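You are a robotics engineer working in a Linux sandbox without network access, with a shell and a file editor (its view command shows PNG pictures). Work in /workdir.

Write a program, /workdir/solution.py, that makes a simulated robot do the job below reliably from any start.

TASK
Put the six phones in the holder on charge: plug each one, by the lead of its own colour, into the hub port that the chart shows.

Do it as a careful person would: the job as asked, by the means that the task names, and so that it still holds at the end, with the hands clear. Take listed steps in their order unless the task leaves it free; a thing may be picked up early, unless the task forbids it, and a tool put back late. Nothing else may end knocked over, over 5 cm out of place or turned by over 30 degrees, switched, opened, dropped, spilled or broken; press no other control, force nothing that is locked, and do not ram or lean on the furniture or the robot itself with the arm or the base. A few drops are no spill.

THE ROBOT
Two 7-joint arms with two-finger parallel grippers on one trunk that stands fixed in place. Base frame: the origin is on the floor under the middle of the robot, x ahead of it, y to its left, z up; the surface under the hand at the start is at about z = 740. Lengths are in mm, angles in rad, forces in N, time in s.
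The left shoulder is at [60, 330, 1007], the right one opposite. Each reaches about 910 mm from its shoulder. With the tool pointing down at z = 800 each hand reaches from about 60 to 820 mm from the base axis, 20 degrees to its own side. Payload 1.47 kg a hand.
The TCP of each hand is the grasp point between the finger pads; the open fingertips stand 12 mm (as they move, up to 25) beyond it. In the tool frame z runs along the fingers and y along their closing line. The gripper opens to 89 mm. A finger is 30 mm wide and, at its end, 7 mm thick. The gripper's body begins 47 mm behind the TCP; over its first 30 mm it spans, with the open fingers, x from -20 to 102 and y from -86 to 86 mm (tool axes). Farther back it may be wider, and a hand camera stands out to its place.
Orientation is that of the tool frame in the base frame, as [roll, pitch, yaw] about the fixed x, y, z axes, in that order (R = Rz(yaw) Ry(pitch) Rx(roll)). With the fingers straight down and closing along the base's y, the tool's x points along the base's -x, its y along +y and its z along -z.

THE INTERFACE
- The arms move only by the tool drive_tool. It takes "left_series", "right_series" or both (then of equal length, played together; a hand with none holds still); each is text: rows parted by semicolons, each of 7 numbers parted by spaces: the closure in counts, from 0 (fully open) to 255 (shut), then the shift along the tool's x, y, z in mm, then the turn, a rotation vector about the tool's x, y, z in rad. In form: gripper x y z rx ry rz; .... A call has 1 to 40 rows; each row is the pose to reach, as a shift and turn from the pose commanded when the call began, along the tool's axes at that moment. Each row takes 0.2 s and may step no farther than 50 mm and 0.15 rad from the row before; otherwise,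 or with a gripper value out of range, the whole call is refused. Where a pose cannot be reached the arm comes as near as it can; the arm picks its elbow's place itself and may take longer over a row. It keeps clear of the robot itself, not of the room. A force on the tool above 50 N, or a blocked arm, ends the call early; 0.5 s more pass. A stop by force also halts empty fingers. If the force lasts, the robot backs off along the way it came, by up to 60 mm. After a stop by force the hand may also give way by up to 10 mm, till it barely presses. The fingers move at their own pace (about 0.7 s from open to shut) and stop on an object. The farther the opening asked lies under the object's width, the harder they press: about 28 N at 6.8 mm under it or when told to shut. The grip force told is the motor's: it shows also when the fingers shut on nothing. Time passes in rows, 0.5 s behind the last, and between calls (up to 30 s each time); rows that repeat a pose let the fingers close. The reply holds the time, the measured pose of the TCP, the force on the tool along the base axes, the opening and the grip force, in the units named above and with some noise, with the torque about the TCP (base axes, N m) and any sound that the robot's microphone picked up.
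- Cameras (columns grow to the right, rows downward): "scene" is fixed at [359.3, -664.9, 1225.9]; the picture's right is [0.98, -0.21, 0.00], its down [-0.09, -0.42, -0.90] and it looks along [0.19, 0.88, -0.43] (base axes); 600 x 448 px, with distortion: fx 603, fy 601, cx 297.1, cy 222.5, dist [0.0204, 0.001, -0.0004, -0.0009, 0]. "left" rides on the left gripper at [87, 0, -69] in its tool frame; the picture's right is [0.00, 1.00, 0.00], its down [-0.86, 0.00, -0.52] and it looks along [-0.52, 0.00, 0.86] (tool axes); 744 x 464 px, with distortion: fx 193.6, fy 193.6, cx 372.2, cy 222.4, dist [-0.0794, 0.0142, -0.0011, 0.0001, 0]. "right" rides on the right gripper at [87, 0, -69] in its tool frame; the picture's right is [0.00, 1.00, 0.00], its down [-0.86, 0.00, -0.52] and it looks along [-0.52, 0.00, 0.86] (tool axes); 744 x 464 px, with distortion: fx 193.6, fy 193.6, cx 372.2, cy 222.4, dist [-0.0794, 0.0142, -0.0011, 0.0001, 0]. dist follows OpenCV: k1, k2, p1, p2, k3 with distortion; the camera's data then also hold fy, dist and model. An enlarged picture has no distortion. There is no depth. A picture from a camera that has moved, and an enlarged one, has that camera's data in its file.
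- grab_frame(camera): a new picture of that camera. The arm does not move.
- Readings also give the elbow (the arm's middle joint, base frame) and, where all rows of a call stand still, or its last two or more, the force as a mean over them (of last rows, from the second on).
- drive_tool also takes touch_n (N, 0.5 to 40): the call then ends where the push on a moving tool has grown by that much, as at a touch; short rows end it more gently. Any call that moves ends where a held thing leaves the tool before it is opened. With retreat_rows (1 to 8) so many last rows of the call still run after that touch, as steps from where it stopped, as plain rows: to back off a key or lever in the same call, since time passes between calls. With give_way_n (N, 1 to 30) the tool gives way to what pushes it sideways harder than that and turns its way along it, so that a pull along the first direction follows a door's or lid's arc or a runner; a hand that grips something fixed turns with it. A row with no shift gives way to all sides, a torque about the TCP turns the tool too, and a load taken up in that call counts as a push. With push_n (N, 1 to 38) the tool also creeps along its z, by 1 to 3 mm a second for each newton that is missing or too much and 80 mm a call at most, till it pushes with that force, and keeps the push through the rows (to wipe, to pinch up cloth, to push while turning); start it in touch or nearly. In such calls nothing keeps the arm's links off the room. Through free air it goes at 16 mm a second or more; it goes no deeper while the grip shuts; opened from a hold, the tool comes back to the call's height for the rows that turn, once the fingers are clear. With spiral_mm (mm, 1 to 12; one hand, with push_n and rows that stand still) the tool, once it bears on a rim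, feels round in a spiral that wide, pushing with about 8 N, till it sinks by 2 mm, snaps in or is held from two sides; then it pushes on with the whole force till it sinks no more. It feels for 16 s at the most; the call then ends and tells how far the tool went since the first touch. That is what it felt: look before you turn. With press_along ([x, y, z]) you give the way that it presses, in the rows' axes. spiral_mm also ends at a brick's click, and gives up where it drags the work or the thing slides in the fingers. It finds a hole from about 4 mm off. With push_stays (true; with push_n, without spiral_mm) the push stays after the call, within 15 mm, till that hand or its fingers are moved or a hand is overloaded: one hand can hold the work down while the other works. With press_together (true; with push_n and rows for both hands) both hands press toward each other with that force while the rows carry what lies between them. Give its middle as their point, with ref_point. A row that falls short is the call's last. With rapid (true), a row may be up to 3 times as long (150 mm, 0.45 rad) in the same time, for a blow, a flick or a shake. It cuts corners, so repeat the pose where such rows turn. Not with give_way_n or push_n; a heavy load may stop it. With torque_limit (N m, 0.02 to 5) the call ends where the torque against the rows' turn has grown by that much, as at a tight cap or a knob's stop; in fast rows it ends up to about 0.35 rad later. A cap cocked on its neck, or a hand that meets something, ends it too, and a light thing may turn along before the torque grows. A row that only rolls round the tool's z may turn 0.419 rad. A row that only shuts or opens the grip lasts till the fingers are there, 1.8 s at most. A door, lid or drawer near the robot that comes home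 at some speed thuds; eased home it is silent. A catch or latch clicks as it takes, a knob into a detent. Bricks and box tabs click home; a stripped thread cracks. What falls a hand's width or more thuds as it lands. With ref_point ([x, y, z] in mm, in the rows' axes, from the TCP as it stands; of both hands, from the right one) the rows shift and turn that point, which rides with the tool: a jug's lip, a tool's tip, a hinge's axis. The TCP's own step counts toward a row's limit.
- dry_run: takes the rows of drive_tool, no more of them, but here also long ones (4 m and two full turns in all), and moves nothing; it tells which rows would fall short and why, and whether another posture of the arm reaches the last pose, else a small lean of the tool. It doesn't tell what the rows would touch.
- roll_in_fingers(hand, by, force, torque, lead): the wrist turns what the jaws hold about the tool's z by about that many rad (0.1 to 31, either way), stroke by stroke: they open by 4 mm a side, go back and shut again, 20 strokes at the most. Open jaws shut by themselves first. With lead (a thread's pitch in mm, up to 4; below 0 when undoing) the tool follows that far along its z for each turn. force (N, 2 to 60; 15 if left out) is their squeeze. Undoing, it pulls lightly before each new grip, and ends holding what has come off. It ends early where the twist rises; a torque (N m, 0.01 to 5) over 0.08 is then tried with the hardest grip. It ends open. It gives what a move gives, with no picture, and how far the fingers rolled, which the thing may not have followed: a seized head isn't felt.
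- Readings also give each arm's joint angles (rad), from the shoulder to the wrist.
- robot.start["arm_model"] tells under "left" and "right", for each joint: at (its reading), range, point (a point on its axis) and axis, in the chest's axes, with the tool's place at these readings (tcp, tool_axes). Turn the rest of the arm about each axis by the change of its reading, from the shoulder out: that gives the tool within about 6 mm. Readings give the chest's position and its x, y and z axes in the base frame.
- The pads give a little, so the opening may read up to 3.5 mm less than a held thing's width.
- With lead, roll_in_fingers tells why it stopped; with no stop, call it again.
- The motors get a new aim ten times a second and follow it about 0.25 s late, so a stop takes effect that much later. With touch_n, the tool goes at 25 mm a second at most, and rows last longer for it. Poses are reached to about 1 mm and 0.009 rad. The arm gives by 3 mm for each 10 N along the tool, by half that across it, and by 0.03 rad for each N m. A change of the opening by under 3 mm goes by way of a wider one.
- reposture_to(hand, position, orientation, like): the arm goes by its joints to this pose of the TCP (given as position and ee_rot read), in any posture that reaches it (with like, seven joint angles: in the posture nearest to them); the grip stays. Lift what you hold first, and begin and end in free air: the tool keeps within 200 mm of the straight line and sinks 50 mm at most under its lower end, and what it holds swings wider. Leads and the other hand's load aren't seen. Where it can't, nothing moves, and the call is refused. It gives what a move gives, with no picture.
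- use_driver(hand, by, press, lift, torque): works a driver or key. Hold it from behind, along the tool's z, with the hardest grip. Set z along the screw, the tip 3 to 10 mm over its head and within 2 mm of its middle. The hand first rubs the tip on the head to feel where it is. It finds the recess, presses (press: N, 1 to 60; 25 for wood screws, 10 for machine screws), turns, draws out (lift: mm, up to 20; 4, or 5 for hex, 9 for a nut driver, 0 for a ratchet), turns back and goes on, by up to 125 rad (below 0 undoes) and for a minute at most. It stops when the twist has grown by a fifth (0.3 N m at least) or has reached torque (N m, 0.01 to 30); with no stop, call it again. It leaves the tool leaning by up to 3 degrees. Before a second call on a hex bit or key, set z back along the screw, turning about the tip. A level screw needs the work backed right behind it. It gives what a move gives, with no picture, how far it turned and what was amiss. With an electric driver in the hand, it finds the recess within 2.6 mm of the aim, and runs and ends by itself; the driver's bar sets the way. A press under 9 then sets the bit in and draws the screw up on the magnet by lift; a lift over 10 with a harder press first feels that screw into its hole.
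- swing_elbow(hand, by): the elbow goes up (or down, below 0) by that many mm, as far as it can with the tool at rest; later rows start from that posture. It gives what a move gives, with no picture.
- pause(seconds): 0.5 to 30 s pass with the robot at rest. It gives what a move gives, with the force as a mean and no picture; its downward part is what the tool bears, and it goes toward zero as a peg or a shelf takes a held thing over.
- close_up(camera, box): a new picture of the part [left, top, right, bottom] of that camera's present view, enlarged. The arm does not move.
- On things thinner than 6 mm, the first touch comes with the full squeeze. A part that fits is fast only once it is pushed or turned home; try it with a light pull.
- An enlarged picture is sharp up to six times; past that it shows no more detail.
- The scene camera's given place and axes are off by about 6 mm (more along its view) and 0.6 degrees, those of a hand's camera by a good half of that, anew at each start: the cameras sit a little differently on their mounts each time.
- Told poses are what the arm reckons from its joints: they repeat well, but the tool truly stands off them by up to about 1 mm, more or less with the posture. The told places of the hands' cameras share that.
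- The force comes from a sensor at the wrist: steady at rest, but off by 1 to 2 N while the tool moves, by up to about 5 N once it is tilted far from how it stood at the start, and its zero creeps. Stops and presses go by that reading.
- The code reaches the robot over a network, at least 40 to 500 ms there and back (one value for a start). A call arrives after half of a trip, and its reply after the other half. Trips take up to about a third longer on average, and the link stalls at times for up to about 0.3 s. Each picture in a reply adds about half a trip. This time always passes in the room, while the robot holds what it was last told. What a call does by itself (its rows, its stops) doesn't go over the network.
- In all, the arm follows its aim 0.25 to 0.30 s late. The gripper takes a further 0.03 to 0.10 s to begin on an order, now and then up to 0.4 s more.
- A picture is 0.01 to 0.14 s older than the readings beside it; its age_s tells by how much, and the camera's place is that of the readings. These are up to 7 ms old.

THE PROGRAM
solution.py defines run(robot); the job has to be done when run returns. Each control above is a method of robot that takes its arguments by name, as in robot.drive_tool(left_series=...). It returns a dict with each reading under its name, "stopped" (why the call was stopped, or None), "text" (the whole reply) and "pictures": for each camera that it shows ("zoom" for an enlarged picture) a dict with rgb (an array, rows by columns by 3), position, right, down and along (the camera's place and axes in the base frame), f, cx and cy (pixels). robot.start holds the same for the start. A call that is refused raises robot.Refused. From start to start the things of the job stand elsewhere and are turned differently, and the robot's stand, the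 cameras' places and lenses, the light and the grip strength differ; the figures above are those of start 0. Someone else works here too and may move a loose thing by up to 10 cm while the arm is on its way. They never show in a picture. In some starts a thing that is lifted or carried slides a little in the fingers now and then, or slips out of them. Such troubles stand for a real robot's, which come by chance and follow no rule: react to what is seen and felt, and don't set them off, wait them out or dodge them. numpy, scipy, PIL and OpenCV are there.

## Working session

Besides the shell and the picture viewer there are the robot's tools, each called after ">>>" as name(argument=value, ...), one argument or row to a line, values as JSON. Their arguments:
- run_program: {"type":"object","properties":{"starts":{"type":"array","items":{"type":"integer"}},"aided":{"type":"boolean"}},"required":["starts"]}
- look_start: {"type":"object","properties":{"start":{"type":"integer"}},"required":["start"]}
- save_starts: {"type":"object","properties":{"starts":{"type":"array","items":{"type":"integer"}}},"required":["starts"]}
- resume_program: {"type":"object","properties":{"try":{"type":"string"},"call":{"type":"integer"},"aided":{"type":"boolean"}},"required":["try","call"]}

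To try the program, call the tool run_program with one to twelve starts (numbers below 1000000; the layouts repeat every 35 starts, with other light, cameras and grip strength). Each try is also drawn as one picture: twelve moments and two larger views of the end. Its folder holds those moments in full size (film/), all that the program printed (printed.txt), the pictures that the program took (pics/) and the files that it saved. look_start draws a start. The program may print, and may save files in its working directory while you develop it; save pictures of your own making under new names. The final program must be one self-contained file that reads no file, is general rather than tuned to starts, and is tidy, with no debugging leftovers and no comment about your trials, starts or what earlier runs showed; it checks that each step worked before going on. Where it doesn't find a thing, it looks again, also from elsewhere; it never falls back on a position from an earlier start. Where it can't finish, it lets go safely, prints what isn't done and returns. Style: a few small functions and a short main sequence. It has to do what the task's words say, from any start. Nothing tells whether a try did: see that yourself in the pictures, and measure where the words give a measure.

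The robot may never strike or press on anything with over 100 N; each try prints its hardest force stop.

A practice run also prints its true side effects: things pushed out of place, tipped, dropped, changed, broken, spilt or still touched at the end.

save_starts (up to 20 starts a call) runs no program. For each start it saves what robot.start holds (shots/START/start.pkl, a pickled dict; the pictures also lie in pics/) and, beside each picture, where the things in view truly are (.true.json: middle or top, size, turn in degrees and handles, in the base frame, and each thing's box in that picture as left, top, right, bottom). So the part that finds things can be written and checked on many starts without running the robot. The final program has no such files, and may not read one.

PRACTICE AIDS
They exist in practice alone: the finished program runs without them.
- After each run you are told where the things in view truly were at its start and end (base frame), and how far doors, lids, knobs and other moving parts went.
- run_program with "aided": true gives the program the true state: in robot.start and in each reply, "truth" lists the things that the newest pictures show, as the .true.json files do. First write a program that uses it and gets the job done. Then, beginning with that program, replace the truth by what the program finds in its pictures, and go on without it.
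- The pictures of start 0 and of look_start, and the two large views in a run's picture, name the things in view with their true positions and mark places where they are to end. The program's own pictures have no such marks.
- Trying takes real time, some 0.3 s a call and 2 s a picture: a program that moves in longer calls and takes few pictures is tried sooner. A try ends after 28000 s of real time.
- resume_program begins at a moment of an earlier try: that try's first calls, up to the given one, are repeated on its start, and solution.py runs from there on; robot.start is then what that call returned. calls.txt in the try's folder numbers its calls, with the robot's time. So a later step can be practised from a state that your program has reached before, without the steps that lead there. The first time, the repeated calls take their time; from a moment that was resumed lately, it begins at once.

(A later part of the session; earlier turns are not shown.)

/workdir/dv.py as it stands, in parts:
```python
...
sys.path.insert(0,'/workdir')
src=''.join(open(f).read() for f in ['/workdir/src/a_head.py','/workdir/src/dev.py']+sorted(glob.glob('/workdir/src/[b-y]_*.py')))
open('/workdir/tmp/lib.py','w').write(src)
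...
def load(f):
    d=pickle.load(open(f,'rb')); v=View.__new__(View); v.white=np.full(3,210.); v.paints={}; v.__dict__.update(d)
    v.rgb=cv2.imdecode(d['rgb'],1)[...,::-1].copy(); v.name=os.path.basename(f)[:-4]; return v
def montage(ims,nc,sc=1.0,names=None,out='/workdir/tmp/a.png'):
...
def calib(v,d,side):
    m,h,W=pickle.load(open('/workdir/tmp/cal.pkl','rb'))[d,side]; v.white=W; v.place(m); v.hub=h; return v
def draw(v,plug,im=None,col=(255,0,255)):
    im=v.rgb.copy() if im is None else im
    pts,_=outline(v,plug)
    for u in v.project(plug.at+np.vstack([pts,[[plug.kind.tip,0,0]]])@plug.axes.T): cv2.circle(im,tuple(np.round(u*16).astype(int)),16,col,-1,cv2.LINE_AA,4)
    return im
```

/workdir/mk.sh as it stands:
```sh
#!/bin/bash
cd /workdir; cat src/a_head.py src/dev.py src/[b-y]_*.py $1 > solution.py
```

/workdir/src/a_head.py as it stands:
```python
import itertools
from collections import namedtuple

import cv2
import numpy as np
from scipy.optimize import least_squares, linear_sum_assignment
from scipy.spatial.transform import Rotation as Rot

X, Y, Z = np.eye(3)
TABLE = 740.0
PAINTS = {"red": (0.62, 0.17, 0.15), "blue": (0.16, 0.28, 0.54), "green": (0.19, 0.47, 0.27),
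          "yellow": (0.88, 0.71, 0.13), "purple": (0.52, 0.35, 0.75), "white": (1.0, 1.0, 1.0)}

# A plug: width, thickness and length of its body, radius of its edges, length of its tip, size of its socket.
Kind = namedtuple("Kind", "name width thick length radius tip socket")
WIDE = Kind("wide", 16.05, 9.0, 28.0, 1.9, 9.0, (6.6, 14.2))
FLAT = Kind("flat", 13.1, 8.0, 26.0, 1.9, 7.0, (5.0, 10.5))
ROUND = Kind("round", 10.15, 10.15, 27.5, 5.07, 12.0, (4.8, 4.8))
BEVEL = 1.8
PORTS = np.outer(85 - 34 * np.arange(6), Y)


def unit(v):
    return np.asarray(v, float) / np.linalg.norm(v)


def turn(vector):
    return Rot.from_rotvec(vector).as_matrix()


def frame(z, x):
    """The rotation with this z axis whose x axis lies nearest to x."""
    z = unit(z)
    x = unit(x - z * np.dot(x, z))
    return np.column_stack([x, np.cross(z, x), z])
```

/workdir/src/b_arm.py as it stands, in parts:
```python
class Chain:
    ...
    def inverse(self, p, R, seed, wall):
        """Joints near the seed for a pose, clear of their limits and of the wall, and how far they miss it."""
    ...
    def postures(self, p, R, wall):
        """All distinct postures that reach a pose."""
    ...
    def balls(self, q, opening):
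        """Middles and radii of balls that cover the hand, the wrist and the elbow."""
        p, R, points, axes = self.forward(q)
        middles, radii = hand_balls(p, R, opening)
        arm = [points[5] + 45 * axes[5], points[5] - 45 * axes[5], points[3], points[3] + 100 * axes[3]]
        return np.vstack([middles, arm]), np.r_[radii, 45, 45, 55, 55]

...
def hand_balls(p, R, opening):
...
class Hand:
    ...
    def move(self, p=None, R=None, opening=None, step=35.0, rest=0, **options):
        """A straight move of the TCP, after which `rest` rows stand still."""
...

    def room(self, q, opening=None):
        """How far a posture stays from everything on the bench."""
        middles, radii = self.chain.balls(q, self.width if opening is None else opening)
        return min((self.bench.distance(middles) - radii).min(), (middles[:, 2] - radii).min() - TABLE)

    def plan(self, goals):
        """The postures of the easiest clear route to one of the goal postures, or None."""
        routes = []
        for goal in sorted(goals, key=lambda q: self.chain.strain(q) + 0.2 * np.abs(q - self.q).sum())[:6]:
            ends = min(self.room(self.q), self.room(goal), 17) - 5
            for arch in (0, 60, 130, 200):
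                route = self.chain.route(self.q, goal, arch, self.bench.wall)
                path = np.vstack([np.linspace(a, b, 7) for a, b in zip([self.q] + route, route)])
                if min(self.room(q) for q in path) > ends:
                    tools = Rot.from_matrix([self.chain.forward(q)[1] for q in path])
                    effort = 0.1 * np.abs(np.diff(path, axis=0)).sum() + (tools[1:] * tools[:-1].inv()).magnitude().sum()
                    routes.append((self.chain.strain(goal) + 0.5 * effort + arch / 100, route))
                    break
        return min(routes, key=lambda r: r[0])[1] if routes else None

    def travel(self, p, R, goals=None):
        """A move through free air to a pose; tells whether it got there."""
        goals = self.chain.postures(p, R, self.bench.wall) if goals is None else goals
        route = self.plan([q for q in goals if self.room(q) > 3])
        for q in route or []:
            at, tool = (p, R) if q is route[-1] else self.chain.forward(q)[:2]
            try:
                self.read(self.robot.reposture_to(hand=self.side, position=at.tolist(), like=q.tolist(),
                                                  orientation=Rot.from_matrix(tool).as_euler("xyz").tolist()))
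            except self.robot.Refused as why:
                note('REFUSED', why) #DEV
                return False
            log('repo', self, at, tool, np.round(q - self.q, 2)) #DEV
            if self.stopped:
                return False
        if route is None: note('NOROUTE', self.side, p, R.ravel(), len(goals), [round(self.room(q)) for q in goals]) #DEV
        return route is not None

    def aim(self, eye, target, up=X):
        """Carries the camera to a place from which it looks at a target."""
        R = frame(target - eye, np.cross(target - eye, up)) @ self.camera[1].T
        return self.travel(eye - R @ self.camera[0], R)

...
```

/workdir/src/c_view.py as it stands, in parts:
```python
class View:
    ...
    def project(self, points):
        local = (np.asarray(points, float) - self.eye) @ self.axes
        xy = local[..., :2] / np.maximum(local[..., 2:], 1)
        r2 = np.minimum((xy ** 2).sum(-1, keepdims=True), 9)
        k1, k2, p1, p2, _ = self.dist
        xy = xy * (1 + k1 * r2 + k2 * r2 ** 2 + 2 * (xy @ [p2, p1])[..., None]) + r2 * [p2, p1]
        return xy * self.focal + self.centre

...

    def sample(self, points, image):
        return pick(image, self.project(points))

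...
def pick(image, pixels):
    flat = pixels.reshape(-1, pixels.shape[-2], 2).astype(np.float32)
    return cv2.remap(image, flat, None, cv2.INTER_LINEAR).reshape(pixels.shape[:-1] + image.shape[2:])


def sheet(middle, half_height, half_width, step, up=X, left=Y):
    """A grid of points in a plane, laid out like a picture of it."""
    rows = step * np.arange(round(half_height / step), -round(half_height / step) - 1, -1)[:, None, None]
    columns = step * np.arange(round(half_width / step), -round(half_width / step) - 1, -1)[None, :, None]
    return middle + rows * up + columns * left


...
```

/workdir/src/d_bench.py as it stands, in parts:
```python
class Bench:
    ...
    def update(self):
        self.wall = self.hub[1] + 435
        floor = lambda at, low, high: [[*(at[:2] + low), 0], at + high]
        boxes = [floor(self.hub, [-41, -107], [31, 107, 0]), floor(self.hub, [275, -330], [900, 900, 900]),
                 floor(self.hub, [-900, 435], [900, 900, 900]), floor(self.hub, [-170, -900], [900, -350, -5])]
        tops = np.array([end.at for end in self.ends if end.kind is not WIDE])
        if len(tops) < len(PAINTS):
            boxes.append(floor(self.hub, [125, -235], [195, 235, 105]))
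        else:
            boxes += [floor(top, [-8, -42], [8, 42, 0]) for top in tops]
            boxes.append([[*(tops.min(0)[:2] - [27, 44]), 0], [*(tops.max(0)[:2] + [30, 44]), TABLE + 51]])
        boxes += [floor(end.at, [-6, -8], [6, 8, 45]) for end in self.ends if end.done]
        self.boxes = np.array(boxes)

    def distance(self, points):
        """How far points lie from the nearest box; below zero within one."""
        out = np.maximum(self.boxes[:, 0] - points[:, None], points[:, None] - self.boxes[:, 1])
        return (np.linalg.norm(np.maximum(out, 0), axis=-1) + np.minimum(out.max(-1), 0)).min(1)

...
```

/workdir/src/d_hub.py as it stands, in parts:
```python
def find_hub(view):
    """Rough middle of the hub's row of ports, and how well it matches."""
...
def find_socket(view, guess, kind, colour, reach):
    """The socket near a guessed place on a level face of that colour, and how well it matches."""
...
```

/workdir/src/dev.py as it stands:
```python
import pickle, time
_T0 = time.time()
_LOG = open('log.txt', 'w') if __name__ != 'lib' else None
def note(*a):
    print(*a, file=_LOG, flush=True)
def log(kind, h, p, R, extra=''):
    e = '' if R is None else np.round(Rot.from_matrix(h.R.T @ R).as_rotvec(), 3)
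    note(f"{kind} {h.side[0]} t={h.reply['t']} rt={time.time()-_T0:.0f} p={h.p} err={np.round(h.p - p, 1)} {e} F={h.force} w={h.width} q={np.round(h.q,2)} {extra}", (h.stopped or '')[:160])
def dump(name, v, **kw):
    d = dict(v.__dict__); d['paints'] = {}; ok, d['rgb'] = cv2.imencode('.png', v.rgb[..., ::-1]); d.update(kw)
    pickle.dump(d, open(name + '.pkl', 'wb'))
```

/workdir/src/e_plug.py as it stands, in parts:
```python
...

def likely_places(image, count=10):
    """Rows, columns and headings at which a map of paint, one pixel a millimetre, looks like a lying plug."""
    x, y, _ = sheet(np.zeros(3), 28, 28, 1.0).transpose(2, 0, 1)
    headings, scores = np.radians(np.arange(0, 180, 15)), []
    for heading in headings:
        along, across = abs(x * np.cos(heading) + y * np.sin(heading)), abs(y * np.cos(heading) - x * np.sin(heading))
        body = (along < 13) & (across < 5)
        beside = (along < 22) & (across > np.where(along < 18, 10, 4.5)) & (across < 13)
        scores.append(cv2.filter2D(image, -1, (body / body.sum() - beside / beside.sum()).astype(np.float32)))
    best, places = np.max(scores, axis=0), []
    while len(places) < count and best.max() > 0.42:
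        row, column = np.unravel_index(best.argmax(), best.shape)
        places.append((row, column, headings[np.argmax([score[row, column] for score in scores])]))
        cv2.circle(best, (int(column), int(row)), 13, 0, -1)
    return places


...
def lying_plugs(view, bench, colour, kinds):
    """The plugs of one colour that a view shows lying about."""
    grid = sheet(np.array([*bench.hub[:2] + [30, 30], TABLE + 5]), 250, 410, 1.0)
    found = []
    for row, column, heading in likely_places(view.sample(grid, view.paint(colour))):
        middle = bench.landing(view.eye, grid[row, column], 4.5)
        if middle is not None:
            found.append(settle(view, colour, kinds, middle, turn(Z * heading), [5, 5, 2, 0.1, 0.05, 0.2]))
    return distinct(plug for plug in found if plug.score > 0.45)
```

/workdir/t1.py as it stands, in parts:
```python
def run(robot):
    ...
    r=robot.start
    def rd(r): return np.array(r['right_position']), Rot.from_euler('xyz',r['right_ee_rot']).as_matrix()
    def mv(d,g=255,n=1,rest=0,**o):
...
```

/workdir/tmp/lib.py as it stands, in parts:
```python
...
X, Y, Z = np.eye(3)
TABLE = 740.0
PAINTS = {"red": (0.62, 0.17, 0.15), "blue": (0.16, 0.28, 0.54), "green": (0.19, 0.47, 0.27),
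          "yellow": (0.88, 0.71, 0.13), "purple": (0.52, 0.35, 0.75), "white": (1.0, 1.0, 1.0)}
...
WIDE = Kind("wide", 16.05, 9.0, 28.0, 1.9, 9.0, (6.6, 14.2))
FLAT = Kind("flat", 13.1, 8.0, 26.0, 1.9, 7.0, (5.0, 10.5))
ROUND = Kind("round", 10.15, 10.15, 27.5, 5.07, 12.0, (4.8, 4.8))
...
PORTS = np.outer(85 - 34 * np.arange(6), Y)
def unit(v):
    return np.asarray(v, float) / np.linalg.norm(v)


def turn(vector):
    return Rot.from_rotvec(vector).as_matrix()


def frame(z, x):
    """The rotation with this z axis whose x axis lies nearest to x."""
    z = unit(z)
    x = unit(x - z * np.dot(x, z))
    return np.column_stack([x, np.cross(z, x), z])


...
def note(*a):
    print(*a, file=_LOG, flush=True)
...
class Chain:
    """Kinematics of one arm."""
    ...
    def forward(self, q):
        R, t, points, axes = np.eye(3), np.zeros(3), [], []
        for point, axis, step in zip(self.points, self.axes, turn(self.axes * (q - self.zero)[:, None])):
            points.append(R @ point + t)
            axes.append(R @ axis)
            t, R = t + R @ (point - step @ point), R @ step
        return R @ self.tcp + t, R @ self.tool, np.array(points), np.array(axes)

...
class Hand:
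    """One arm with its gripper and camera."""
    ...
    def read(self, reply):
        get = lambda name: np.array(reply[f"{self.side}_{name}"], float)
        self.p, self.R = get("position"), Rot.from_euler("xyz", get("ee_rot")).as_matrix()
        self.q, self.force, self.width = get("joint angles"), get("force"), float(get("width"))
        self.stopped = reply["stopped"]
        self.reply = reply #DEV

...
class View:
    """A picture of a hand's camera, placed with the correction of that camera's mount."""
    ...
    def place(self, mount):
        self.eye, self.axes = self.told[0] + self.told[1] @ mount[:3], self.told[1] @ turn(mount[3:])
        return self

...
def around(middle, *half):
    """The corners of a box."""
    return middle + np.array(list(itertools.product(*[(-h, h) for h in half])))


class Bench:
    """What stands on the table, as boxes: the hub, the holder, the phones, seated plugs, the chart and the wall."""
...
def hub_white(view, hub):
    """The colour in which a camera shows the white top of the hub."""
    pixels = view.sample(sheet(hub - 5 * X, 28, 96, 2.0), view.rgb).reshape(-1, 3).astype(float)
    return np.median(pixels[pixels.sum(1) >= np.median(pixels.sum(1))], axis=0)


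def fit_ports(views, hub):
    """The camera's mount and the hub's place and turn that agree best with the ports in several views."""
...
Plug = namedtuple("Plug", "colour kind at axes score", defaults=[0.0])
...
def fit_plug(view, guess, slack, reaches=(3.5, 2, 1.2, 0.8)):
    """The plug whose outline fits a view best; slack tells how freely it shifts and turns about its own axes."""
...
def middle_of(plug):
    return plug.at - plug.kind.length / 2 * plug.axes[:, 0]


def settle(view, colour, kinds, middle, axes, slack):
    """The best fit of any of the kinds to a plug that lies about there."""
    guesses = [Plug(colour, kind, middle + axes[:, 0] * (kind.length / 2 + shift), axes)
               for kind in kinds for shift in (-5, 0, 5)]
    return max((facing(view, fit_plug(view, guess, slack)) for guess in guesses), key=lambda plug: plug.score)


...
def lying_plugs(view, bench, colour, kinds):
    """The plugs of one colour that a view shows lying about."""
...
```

View /workdir/tmp/a.png

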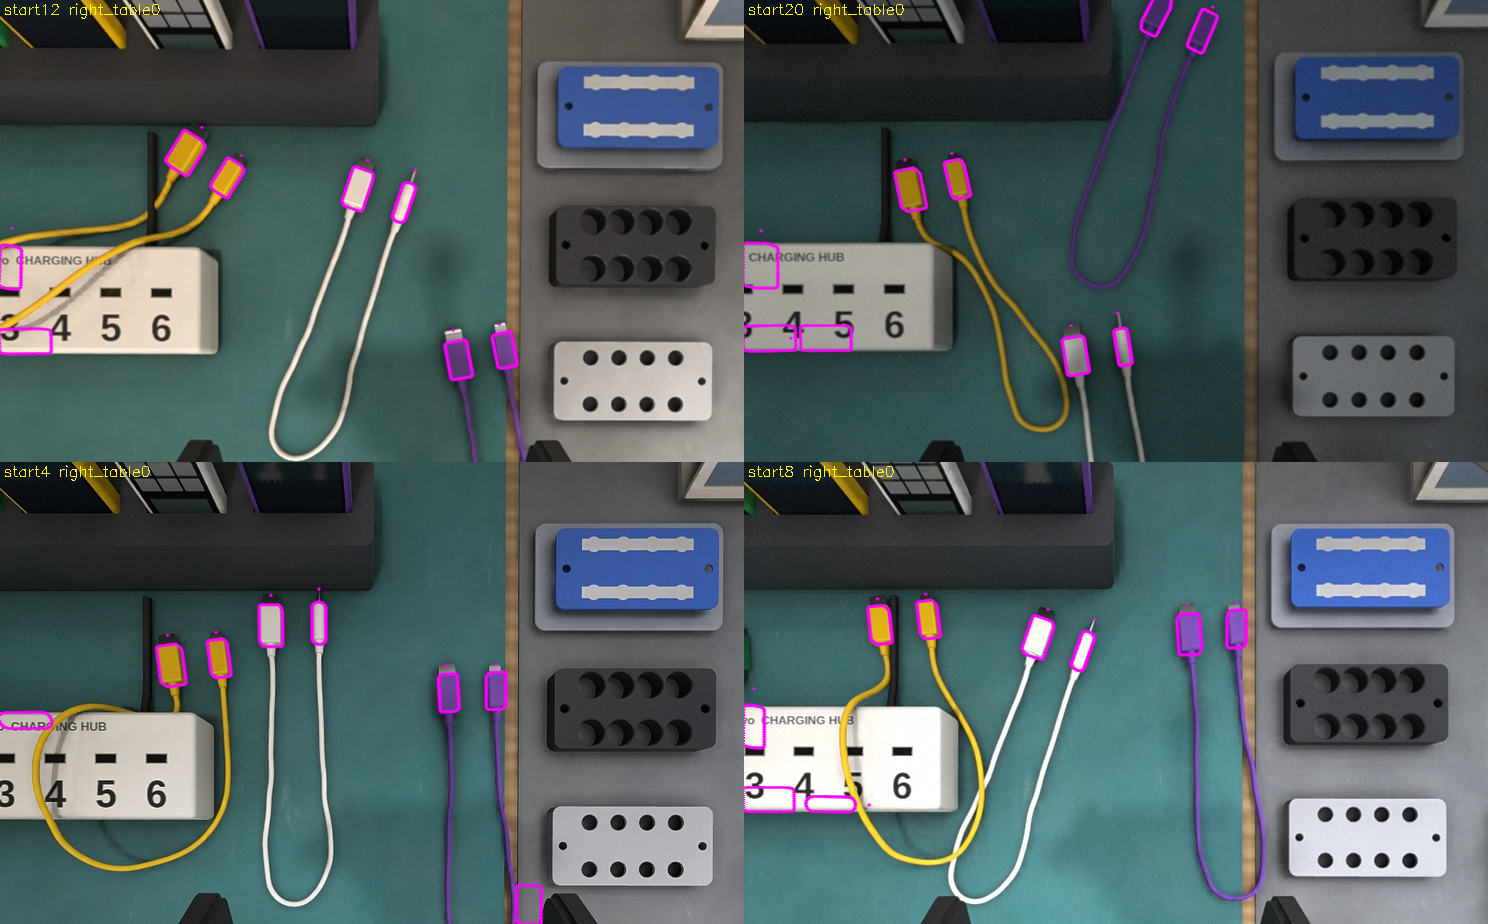

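```bash
cd /workdir; python3 - <<'E'
s=open('src/c_view.py').read()
s=s.replace('''    return cv2.remap(image, flat, None, cv2.INTER_LINEAR).reshape(pixels.shape[:-1] + image.shape[2:])''','''    values = cv2.remap(image, flat, None, cv2.INTER_LINEAR, borderMode=cv2.BORDER_REPLICATE)
    return values.reshape(pixels.shape[:-1] + image.shape[2:])''')
s=s.replace('''    def sample(self, points, image):''','''    def shows(self, points):
        pixels = self.project(points)
        return ((pixels > 0) & (pixels < self.rgb.shape[1::-1])).all(-1)

    def sample(self, points, image):''')
open('src/c_view.py','w').write(s)
s=open('src/e_plug.py').read()
s=s.replace("likely_places(view.sample(grid, view.paint(colour))):","likely_places(view.sample(grid, view.paint(colour)), view.shows(grid)):")
s=s.replace("def likely_places(image, count=10):","def likely_places(image, shown, count=10):").replace("best, places = np.max(scores, axis=0), []","best, places = np.max(scores, axis=0) * shown, []")
open('src/e_plug.py','w').write(s)
E
cat >> src/d_hub.py <<'E'
def crossing(sightings):
    """The point nearest to the lines from some eyes through some points, and how far it lies from them."""
    across = np.array([np.eye(3) - np.outer(unit(at - eye), unit(at - eye)) for eye, at in sightings])
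    eyes = np.array([eye for eye, _ in sightings])
    point = np.linalg.solve(across.sum(0), np.einsum("nij,nj->i", across, eyes))
    return point, np.linalg.norm(np.einsum("nij,nj->ni", across, point - eyes), axis=1).max()


def phone_socket(view, hub, colour):
    """The socket in the top of the phone of that colour: its place at a guessed height, its kind and its score."""
    grid = sheet(hub + [160, 0, 95], 55, 290, 1.0)
    x, y, _ = abs(sheet(np.zeros(3), 10, 22, 1.0)).transpose(2, 0, 1)
    pattern = ((x < 5.5) & ((x > 2.5) | (y > 4))).astype(np.float32)
    paint = view.sample(grid, view.paint(colour)) * view.shows(grid)
    top = grid.reshape(-1, 3)[cv2.filter2D(paint, -1, pattern - 0.7 * (x > 8)).argmax()]
    return max(((*find_socket(view, top, kind, colour, [4, 28]), kind) for kind in (FLAT, ROUND)), key=lambda s: s[1])


def find_phones(views, hub):
    """Place and kind of the socket of each phone that two views agree on."""
    phones = {}
    for colour in PAINTS:
        seen = [(view.eye, *phone_socket(view, hub, colour)) for view in views]
        seen = sorted((s for s in seen if s[2] > 0.65), key=lambda s: -s[2])
        for first, second in itertools.combinations(seen, 2):
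            at, miss = crossing([first[:2], second[:2]])
            if miss < 1 and 70 < at[2] - hub[2] < 120:
                phones[colour] = at, first[3]
                note('phone', colour, np.round(at - hub, 1), first[3].name, round(miss, 2), round(first[2], 2), round(second[2], 2)) #DEV
                break
    return phones


def chart_digits(view):
    """The six digits of the chart: the mask of each, and the pixels on the line that leads to it."""
    light = cv2.GaussianBlur(view.rgb.max(-1), (0, 0), 0.8).astype(np.float32)
    paper = cv2.morphologyEx(light, cv2.MORPH_CLOSE, np.ones((25, 25), np.uint8))
    _, labels, stats, _ = cv2.connectedComponentsWithStats((light < 0.55 * paper).astype(np.uint8))
    digits = []
    for label, (left, top, width, height, area) in enumerate(stats):
        box = np.s_[top:top + height, left:left + width]
        if 0.5 < width / height < 0.95 and 0.3 < area / (width * height) < 0.8 and paper[box].min() > 0.6 * paper.max():
            line = sheet(np.array([left + width / 2, top - 0.5 * height]), 0.15 * height, 0.3 * height, 1, Y[:2], X[:2])
            digits.append(((labels[box] == label).astype(np.float32), line))
    digits = sorted(digits, key=lambda digit: -len(digit[0]))[:6]
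    return digits if len(digits) == 6 and len(digits[5][0]) > 0.8 * len(digits[0][0]) else None


def read_chart(chart, hub_view, ports):
    """The port for each colour: the one whose printed digit matches that at the end of the colour's line."""
    digits = chart_digits(chart)
    if digits is None:
        return None
    ink = 255 - hub_view.rgb.max(-1).astype(np.float32)
    printed = [hub_view.sample(sheet(port - 23 * X, 14, 11, 0.4), ink) for port in ports]
    glyphs = [cv2.resize(mask, (round(44 * mask.shape[1] / len(mask)), 44)) for mask, _ in digits]
    alike = np.array([[cv2.matchTemplate(p, np.pad(g, 4), cv2.TM_CCOEFF_NORMED).max() for p in printed] for g in glyphs])
    tinted = np.array([[np.percentile(pick(chart.paint(colour), line), 90) * (colour != "white") for _, line in digits]
                       for colour in PAINTS])
    port_of, digit_of = (linear_sum_assignment(-table)[1] for table in (alike, tinted))
    note('chart', np.round(alike[range(6), port_of], 2), np.round(tinted[range(6), digit_of], 2), port_of[digit_of] + 1) #DEV
    if np.median(alike[range(6), port_of]) < 0.65 or np.sort(tinted[range(6), digit_of])[1] < 0.4:
        return None
    return dict(zip(PAINTS, ports[port_of[digit_of]]))


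E
python3 - <<'E'
from dv import *
cal=pickle.load(open('tmp/cal.pkl','rb'))
for (d,side) in cal:
    vs=[calib(load(f'{d}/{side}_ph{k}.pkl'),d,side) for k in (0,1)]
    print(d,side); find_phones(vs,vs[0].hub)
    if side=='right' and os.path.exists(d+'/chart.pkl'):
        r=read_chart(calib(load(d+'/chart.pkl'),d,side),calib(load(d+'/right_hub0.pkl'),d,side),vs[0].hub+PORTS)
        if r is None: print('CHART FAIL')
E
```

```text
runs/007_start0 left
phone red [161.5 184.6 101.4] flat 0.36 0.99 0.99
phone blue [161.1 110.9  85.2] round 0.4 0.97 0.96
phone green [160.9  37.1 100.3] flat 0.37 0.99 0.99
phone yellow [160.7 -36.9  99.8] flat 0.37 0.99 0.99
runs/007_start0 right
phone green [161.2  37.4  99.7] flat 0.09 0.99 0.99
phone yellow [161.2 -36.9 100. ] flat 0.18 0.99 0.99
phone purple [ 161.3 -185.   100.3] flat 0.18 0.99 0.99
phone white [ 161.3 -111.    84.1] round 0.22 0.98 0.98
runs/007_start14 left
phone blue [160.6 179.5  83.8] round 0.31 0.96 0.96
phone green [160.7 105.4 100. ] flat 0.28 0.98 0.98
phone yellow [161.   31.3 100.2] flat 0.28 0.99 0.99
phone white [161.5 -43.   83.8] round 0.21 0.96 0.96
runs/007_start14 right
phone yellow [161.1  30.6 100.5] flat 0.08 0.99 0.99
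phone purple [ 160.9 -117.    99.9] flat 0.09 0.99 0.99
phone white [160.7 -43.   84.5] round 0.11 0.97 0.96
runs/008_start12 left
phone red [160.2 184.5  99.7] flat 0.65 0.99 0.99
phone blue [160.4 110.5  84.1] round 0.61 0.97 0.97
phone green [161.   36.6  99.9] flat 0.56 0.99 0.99
runs/008_start12 right
phone green [159.9 -14.7 102.9] flat 0.46 1.0 0.74
phone yellow [160.9 -37.  100.1] flat 0.09 0.99 0.99
phone purple [ 161.4 -185.1  100. ] flat 0.0 0.99 0.99
phone white [ 161.3 -111.1   84. ] round 0.1 0.98 0.97
chart [0.89 0.75 0.87 0.77 0.94 0.87] [1.   1.   0.94 0.98 1.   0.  ] [2 1 4 3 5 6]
runs/008_start16 right
phone yellow [160.6 -36.8 100.8] flat 0.18 0.99 0.98
phone purple [ 159.9 -184.   101. ] flat 0.18 0.99 0.99
phone white [ 160.2 -110.3   85.4] round 0.21 0.96 0.95
chart [0.91 0.9  0.95 0.96 0.93 0.89] [0.96 1.   0.99 0.99 1.   0.  ] [2 1 4 3 5 6]
runs/008_start2 left
phone red [160.2 185.6  97.4] flat 0.56 0.99 0.99
phone blue [160.6 110.8  82.1] round 0.62 0.96 0.95
phone green [161.1  36.4  98.5] flat 0.56 0.99 0.98
runs/008_start2 right
phone yellow [160.8 -36.6  98.5] flat 0.65 0.99 0.99
phone purple [ 160.3 -185.7   97.8] flat 0.47 0.99 0.99
phone white [ 160.7 -111.    81.9] round 0.53 0.98 0.97
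chart [0.91 0.94 0.96 0.96 0.67 0.89] [1.   1.   1.   0.99 1.   0.  ] [2 1 4 3 5 6]
runs/008_start20 right
phone yellow [160.5 -37.6 100. ] flat 0.09 0.99 0.99
phone purple [ 160.3 -185.2  101.8] flat 0.09 0.99 0.98
phone white [ 160.5 -111.6   85. ] round 0.11 0.97 0.96
chart [0.93 0.9  0.94 0.96 0.93 0.86] [1.   1.   1.   0.99 1.   0.  ] [2 1 4 3 5 6]
runs/008_start22 right
phone yellow [161.2 -37.   98.8] flat 0.0 0.99 0.99
phone purple [ 161.4 -185.7   98.8] flat 0.0 0.99 0.99
phone white [ 161.1 -111.3   83. ] round 0.01 0.98 0.97
chart [0.89 0.88 0.96 0.89 0.93 0.96] [0.99 1.   0.99 1.   1.   0.  ] [2 1 4 3 5 6]
runs/008_start29 left
phone red [160.7 185.  100. ] flat 0.0 0.98 0.98
phone blue [161.  111.3  83.7] round 0.11 0.95 0.95
phone green [160.9  37.3 100. ] flat 0.0 0.98 0.98
runs/008_start29 right
phone yellow [160.6 -37.   99.7] flat 0.27 0.99 0.99
phone purple [ 160.  -184.8   99.5] flat 0.18 0.99 0.99
phone white [ 160.3 -110.9   83.7] round 0.23 0.98 0.97
chart [0.9  0.94 0.96 0.96 0.93 0.88] [1.   1.   0.97 1.   1.   0.  ] [2 1 4 3 5 6]
runs/008_start4 right
phone yellow [160.6 -36.9 101.1] flat 0.1 0.99 0.99
phone purple [ 160.8 -184.6  100.4] flat 0.1 0.99 0.99
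phone white [ 160.9 -110.7   84.7] round 0.18 0.98 0.97
chart [0.9  0.9  0.91 0.73 0.88 0.84] [1. 1. 1. 1. 1. 0.] [2 1 4 3 5 6]
runs/008_start8 right
phone yellow [161.3 -36.5  99.3] flat 0.28 0.99 0.99
phone purple [ 160.8 -184.7   99.5] flat 0.19 0.99 0.99
phone white [ 161.  -110.7   83.2] round 0.31 0.98 0.97
chart [0.88 0.9  0.93 0.95 0.98 0.61] [1. 1. 1. 1. 1. 0.] [2 1 4 3 5 6]
```

```bash
cd /workdir; sed -i 's/seen = sorted((s for s in seen if s\[2\] > 0.65)/seen = sorted((s for s in seen if s[2] > 0.85)/' src/d_hub.py; python3 - <<'E'
from dv import *
class Rb: pass
for k in range(35):
    rb=Rb(); rb.start=pickle.load(open(f'shots/{k}/start.pkl','rb')); s=f'{k}'
    for side in ('right','left'):
        h=Hand(rb,side,Bench()); at,sc=find_hub(View(h.lens,h)); s+=f' {side[0]} {at[:2]} {sc:.2f} p={h.p.round()}'
    e=Chain(rb.start,'left').forward(h.q); print(s, 'elb',round(e[2][3][1]+100*e[3][3][1]))
E
```

```text
0 r [548. 126.] 0.82 p=[ 505.  -23. 1060.] l [538. 126.] 0.80 p=[ 406.  346. 1082.] elb 93
1 r [544.  28.] 0.81 p=[ 432. -165. 1017.] l [536.  30.] 0.85 p=[ 573.  329. 1009.] elb 460
2 r [490.  76.] 0.83 p=[ 382.  -80. 1090.] l [494.  80.] 0.82 p=[ 446.  294. 1012.] elb 295
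3 r [542.  26.] 0.82 p=[ 438. -151.  995.] l [538.  26.] 0.79 p=[ 382.  260. 1092.] elb 418
4 r [540.  34.] 0.78 p=[ 442. -138. 1011.] l [540.  30.] 0.80 p=[ 495.  263. 1018.] elb 424
5 r [538.  32.] 0.78 p=[ 378. -102. 1095.] l [544.  24.] 0.81 p=[ 492.  294. 1005.] elb 123
6 r [542.  22.] 0.78 p=[ 434. -162.  995.] l [544.  24.] 0.73 p=[ 406.  222. 1046.] elb 424
7 r [546.  36.] 0.81 p=[ 441. -138. 1040.] l [536.  30.] 0.84 p=[ 542.  280. 1041.] elb 424
8 r [542.  26.] 0.82 p=[ 540. -233.  993.] l [540.  26.] 0.78 p=[ 430.  172. 1041.] elb 418
9 r [494.  76.] 0.83 p=[ 448. -118. 1018.] l [494.  78.] 0.80 p=[ 401.  309. 1053.] elb 470
10 r [544.  28.] 0.76 p=[ 379.  -96. 1074.] l [542.  30.] 0.82 p=[ 488.  217. 1039.] elb 427
11 r [534.  26.] 0.80 p=[ 440. -144. 1046.] l [540.  28.] 0.78 p=[ 483.  212. 1078.] elb 428
12 r [492.  80.] 0.75 p=[ 460.  -51. 1012.] l [488.  82.] 0.76 p=[ 431.  316. 1040.] elb 292
13 r [494.  82.] 0.80 p=[460. -53. 989.] l [492.  78.] 0.76 p=[ 359.  293. 1092.] elb 261
14 r [394.  84.] 0.84 p=[ 461.  -38. 1007.] l [394.  78.] 0.86 p=[ 471.  378. 1054.] elb 396
15 r [494.  78.] 0.84 p=[ 457.  -70. 1035.] l [492.  80.] 0.81 p=[ 382.  261. 1084.] elb 471
16 r [540.  26.] 0.73 p=[ 374. -116. 1096.] l [542.  28.] 0.79 p=[ 411.  213. 1047.] elb 423
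17 r [490.  74.] 0.86 p=[ 470. -138. 1008.] l [492.  80.] 0.83 p=[ 445.  259. 1034.] elb 497
18 r [550.  36.] 0.77 p=[ 448. -116. 1030.] l [544.  32.] 0.85 p=[ 542.  291. 1028.] elb 425
19 r [542.  30.] 0.83 p=[ 449. -113.  997.] l [544.  26.] 0.82 p=[ 510.  250. 1031.] elb 436
20 r [540.  30.] 0.77 p=[ 366. -139. 1096.] l [538.  18.] 0.77 p=[ 417.  259. 1033.] elb 416
21 r [540.  22.] 0.84 p=[ 446. -123. 1008.] l [540.  36.] 0.84 p=[ 443.  301. 1064.] elb 252
22 r [538.  20.] 0.79 p=[ 382. -568. 1075.] l [544.  40.] 0.86 p=[ 506.  327. 1018.] elb 398
23 r [536.  32.] 0.80 p=[ 373. -119. 1084.] l [546.  30.] 0.83 p=[ 518.  338. 1032.] elb 347
24 r [490.  80.] 0.80 p=[ 388.  -53. 1089.] l [492.  78.] 0.82 p=[ 453.  282. 1013.] elb 468
25 r [492.  74.] 0.86 p=[ 450. -109. 1056.] l [496.  82.] 0.87 p=[ 482.  365. 1038.] elb 374
26 r [492. 122.] 0.87 p=[ 462.  -12. 1072.] l [488. 126.] 0.82 p=[ 425.  323. 1016.] elb 518
27 r [538.  78.] 0.75 p=[ 449. -113. 1010.] l [544.  82.] 0.78 p=[ 463.  265. 1025.] elb 460
28 r [542.  32.] 0.78 p=[ 452. -100.  991.] l [542.  30.] 0.81 p=[505. 221. 988.] elb 417
29 r [492.  74.] 0.82 p=[ 458.  -66. 1022.] l [490.  78.] 0.84 p=[ 499.  365. 1042.] elb 125
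30 r [546. 122.] 0.83 p=[ 462.  -31. 1032.] l [540. 132.] 0.84 p=[ 451.  320. 1032.] elb 504
31 r [540.  28.] 0.79 p=[ 449. -114. 1055.] l [540.  24.] 0.81 p=[ 477.  224. 1077.] elb 422
32 r [550.  26.] 0.72 p=[ 379.  -98. 1091.] l [540.  24.] 0.74 p=[ 454.  240. 1010.] elb 410
33 r [540.  30.] 0.81 p=[ 444. -129. 1035.] l [538.  26.] 0.79 p=[497. 332. 999.] elb 404
34 r [542.  32.] 0.75 p=[ 448. -115. 1020.] l [546.  32.] 0.85 p=[ 546.  305. 1052.] elb 286
```

```bash
cd /workdir; python3 - <<'E'
s=open('src/b_arm.py').read()
s=s.replace('''    def room(self, q, opening=None):
        """How far a posture stays from everything on the bench."""
        middles, radii = self.chain.balls(q, self.width if opening is None else opening)
        return min((self.bench.distance(middles) - radii).min(), (middles[:, 2] - radii).min() - TABLE)
''','''    def room(self, q):
        """How far each part of the arm stays from everything on the bench in a posture."""
        middles, radii = self.chain.balls(q, self.width)
        return np.minimum(self.bench.distance(middles), middles[:, 2] - TABLE) - radii
''')
s=s.replace("ends = min(self.room(self.q), self.room(goal), 17) - 5","least = np.minimum(np.minimum(self.room(self.q), self.room(goal)), 22) - 7")
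s=s.replace("if min(self.room(q) for q in path) > ends:","if all((self.room(q) > least).all() for q in path):")
s=s.replace("if self.room(q) > 3])","if self.room(q).min() > 3])").replace("[round(self.room(q)) for","[round(self.room(q).min()) for")
open('src/b_arm.py','w').write(s)
E
cat > src/f_survey.py <<'E'
class End:
    """One plug of a lead, with the socket that it belongs in and the colour round that socket."""

    def __init__(self, colour, kind, at, face):
        self.colour, self.kind, self.at, self.face, self.done, self.tries = colour, kind, at, face, False, 0

    def __str__(self):
        return f"the {self.colour} lead's plug for the {'hub' if self.kind is WIDE else 'phone'}"


def park(hand):
    """Takes the hand up and out of the way."""
    rise(hand)
    return hand.travel(hand.bench.hub + [-140, 290 * hand.sign, 260], frame([0.2, 0, -1], X))


def rise(hand, height=TABLE + 150):
    if hand.p[2] < height:
        hand.move(np.array([*hand.p[:2], height]))


def sight_hub(hands):
    """A first place for the hub, from the pictures at the start or else from above the table."""
    hub, score = max((find_hub(View(hand.lens, hand)) for hand in hands), key=lambda found: found[1])
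    for eye in ([480, 0, 1080], [420, -100, 1120], [540, 60, 1120]):
        if score < 0.62 and hands[0].aim(np.array(eye), np.array([*eye[:2], TABLE])):
            hub, score = find_hub(hands[0].look(around(np.array([*eye[:2], TABLE]), 400, 400, 0)))
    return hub if score >= 0.62 else None


def calibrate(hand):
    """Finds the camera's mount and colour cast, and the hub, from three views of the ports; returns the first."""
    bench, views, side = hand.bench, [], hand.sign * Y
    for eye, target, up in ((-60 * X + 70 * side + 200 * Z, -60 * X + 70 * side, X),
                            (-110 * X + 20 * side + 190 * Z, 30 * X + 20 * side, X),
                            (-100 * X + 60 * side + 190 * Z, 40 * X + 60 * side, -X)):
        if hand.aim(bench.hub + eye, bench.hub + target, up):
            views.append(hand.look(around(bench.hub - 15 * X, 35, 125, 0)))
    if not views:
        return None
    hand.white = hub_white(views[0], bench.hub)
    for view in views:
        view.white = hand.white
    mount, hub, heading, count = fit_ports(views, bench.hub)
    if count < 9:
        return None
    hand.mount, bench.hub = mount, hub
    bench.heading = heading if abs(heading) > 0.02 else 0.0
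    bench.update()
    return views[0].place(mount)


def survey_phones(hand, wanted):
    """The sockets of the phones on the hand's side, from as many views as it takes."""
    hub, views, phones = hand.bench.hub, [], {}
    for x, y in ((130, 50), (130, 150), (100, 100), (150, 0)):
        if len(phones) < wanted and hand.aim(hub + [x, y * hand.sign, 290], hub + [x + 30, y * hand.sign, 0]):
            views.append(hand.look(around(hub + [160, 110 * hand.sign, 95], 20, 115, 0)))
            phones = {c: s for c, s in find_phones(views, hub).items() if (s[0][1] - hub[1]) * hand.sign > 0}
    return phones


def survey_chart(hand, hub_view):
    """The port for each colour."""
    bench = hand.bench
    for eye in ([0, 0, 290], [40, -50, 320], [-40, 30, 260]):
        if hand.aim(bench.hub + eye, bench.hub + [330, 0, 50]):
            chart = hand.look(bench.hub + np.array([[290, 280, 80], [290, -280, 80], [370, 0, 370]]))
            ports = read_chart(chart, hub_view, bench.hub + PORTS @ turn(Z * bench.heading).T)
            if ports:
                return ports
    return {}


def search(hand, end):
    """The plugs that may be this end, as each of several views over the table shows them."""
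    bench = hand.bench
    kinds = [other.kind for other in bench.ends if other.colour == end.colour]
    for x, y in ((40, 160), (50, 280), (60, 30), (-110, 200), (-110, 0)):
        spot = bench.hub + [x, y * hand.sign, -30]
        if hand.aim(spot + 300 * Z, spot - 40 * X):
            view = hand.look(around(spot + 30 * X, 130, 170, 0))
            plugs = lying_plugs(view, bench, end.colour, kinds)
            dump(f'{tag()}_search_{end.colour}', view, plugs=plugs); note('search', x, y, [brief(p) for p in plugs]) #DEV
            yield from (plug for plug in plugs if plug.kind is end.kind and plug.score > 0.55)


E
cat > src/g_pick.py <<'E'
def grip_pose(plug, lean, roll):
    """The TCP's pose for a lying plug: leaning over its lead, with the fingers short of its front."""
    R = turn(X * roll) @ frame([np.sin(lean), 0, -np.cos(lean)], -X)
    p = np.array([-3.5 - R[0] @ [-15, 0, 24], 0, -plug.kind.thick / 2 - R[2] @ [15, 0, 24]])
    axes = frame(np.cross(plug.axes[:, 0], np.cross(Z, plug.axes[:, 0])), plug.axes[:, 0])
    return plug.at + axes @ p, axes @ R


def choose_grip(hand, plug):
    """Lean and roll of a grip that clears everything, and postures for it; None if there is none."""
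    bench, opening = hand.bench, plug.kind.width + 7
    for roll, lean in itertools.product((0, 0.12, -0.12, 0.24, -0.24), (0.21, 0.32, 0.45)):
        p, R = grip_pose(plug, lean, roll)
        middles, radii = hand_balls(p + 3 * Z, R, opening)
        if (bench.distance(middles) - radii).min() > 1:
            goals = [q for q in hand.chain.postures(p, R, bench.wall) if hand.room(q)[-4:].min() > 3]
            if goals:
                return lean, roll, goals
    return None


def clutter(view, plug):
    """The largest share that other leads cover of the plug's top and of the places where the fingers come down."""
    paints = np.max([view.paint(colour) for colour in PAINTS], axis=0)
    others = np.max([view.paint(colour) for colour in PAINTS if colour != plug.colour], axis=0)
    along, side, up = plug.axes.T
    shares = [view.sample(sheet(middle_of(plug) + up * plug.kind.thick / 2, 12, 3, 1.0, along, side), others)]
    for way in (side, -side):
        zone = sheet(plug.at - 24 * along + (plug.kind.width / 2 + 5) * way - 2 * up, 9, 3, 1.0, along, side)
        shares.append(view.sample(zone, paints))
    return max((share > 0.6).mean() for share in shares)


def close_look(hand, plug):
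    """The plug as it shows from just above."""
    view = hand.look(around(middle_of(plug), 36, 36, 0))
    kinds = [end.kind for end in hand.bench.ends if end.colour == plug.colour]
    seen = settle(view, plug.colour, kinds, middle_of(plug), plug.axes, [5, 5, 2, 0.1, 0.05, 0.2])
    dump(f'{tag()}_close_{plug.colour}', view, plugs=[seen]); note('close', brief(seen), 'moved', np.round(seen.at - plug.at, 1), 'clutter', clutter(view, seen), truth_of(view, seen)) #DEV
    return seen, view


def pick_up(hand, plug):
    """Grips a lying plug and lifts it; returns it in the tool's frame, or None."""
    grip = choose_grip(hand, plug)
    if grip is None:
        return None
    lean, roll, goals = grip
    note('grip', lean, roll) #DEV
    p, R = grip_pose(plug, lean, roll)
    hand.move(opening=plug.kind.width + 14)
    if not hand.travel(p + 110 * Z, R, [hand.chain.inverse(p + 110 * Z, R, q, hand.bench.wall)[0] for q in goals]):
        return None
    hand.move(p + 45 * Z, R)
    seen, view = close_look(hand, plug)
    if seen.kind is not plug.kind or seen.score < 0.5:
        return None
    p, R = grip_pose(seen, lean, roll)
    hand.move(p + 14 * Z, R, opening=plug.kind.width + 7, rest=1)
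    hand.move(p - 2 * Z, R, step=3, touch_n=3)
    note('touch', np.round(hand.p - p, 1)) #DEV
    hand.move(np.array([*p[:2], hand.p[2] + 0.7]))
    at = hand.R.T @ (seen.at - hand.p)
    held = seen._replace(at=at * [1, 0, 1], axes=frame(np.cross(hand.R.T @ seen.axes[:, 0], Y), hand.R.T @ seen.axes[:, 0] * [1, 0, 1]))
    hand.move(opening=0, rest=1)
    hand.move(hand.p + 70 * Z, step=20)
    return held if abs(hand.width - plug.kind.width) < 1.5 else None


E
cat > src/h_seat.py <<'E'
def in_hand(hand, held):
    """The held plug as the camera shows it now, in the tool's frame."""
    guess = held._replace(at=hand.p + hand.R @ held.at, axes=hand.R @ held.axes)
    view = hand.look(around(middle_of(guess), 12, 12, 22))
    seen = fit_plug(view, guess, [4, 1, 2, 0.02, 0.08, 0.02])
    dump(f'{tag()}_held_{held.colour}', view, plugs=[seen], guess=guess); note('held', brief(seen), 'moved', np.round(guess.axes.T @ (seen.at - guess.at), 1), np.round(Rot.from_matrix(guess.axes.T @ seen.axes).as_rotvec(), 3), truth_of(view, seen)) #DEV
    return seen._replace(at=hand.R.T @ (seen.at - hand.p), axes=hand.R.T @ seen.axes)


def over(hand, held, tip):
    """The TCP's pose that holds the plug upright with its tip at a point."""
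    R = turn(Z * hand.bench.heading) @ frame(-X, -Z) @ held.axes.T
    return tip - R @ (held.at + held.kind.tip * held.axes[:, 0]), R


def tip_of(hand, held):
    return hand.p + hand.R @ (held.at + held.kind.tip * held.axes[:, 0])


def seat(hand, end, held):
    """Carries a held plug to its socket and pushes it home; tells whether it sits."""
    if not hand.travel(*over(hand, held, end.at + [-105, 0, 40])):
        return False
    held = in_hand(hand, held)
    hand.move(*over(hand, held, end.at + 30 * Z))
    hand.move(*over(hand, held, end.at + 16 * Z))
    view = hand.look(around(end.at + 15 * Z, 10, 14, 20))
    at, score = find_socket(view, end.at, end.kind, end.face, 4)
    dump(f'{tag()}_socket_{held.colour}', view, socket=at); note('socket', np.round(at - end.at, 1), round(score, 2)) #DEV
    if score > 0.8:
        end.at = at
    hand.move(*over(hand, held, end.at + 4 * Z))
    hand.move(*over(hand, held, end.at + 2 * Z))
    hand.move(rest=2, push_n=18, spiral_mm=4, press_along=(hand.R.T @ -Z).tolist())
    note('SEAT', end, np.round(tip_of(hand, held) - end.at, 1), hand.reply['text'].split('left_position')[0], {k: v for k, v in hand.reply.items() if not k.startswith(('left', 'right', 'chest', 'text', 'truth'))}) #DEV
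    dump(f'{tag()}_seated_{held.colour}', hand.look(around(end.at + 15 * Z, 10, 14, 20))); note(truth_of(view, held, hand)) #DEV
    return end.at[2] - tip_of(hand, held)[2] > held.kind.tip - 2.5


def let_go(hand):
    hand.move(opening=hand.width + 6, rest=1)
    hand.move(hand.p - 70 * X + 12 * Z, step=20)


def connect(hand, end):
    """One try at plugging in one end of a lead."""
    note('=====', end) #DEV
    for plug in search(hand, end):
        held = pick_up(hand, plug)
        if held:
            end.done = seat(hand, end, held)
            let_go(hand)
            hand.bench.update()
        rise(hand)
        hand.move(opening=89)
        dump(f'{tag()}_scene', View(hand.robot.grab_frame(camera='scene')['pictures']['scene'], hand)) #DEV
        return


E
cat > src/y_main.py <<'E'
def run(robot):
    bench = Bench()
    hands = [Hand(robot, side, bench) for side in ("right", "left")]
    bench.hub = sight_hub(hands)
    bench.update()
    park(hands[1])
    ports = {}
    for hand in hands:
        hub_view = calibrate(hand)
        ports = ports or survey_chart(hand, hub_view)
        mine = []
        for colour, (at, kind) in survey_phones(hand, 3).items():
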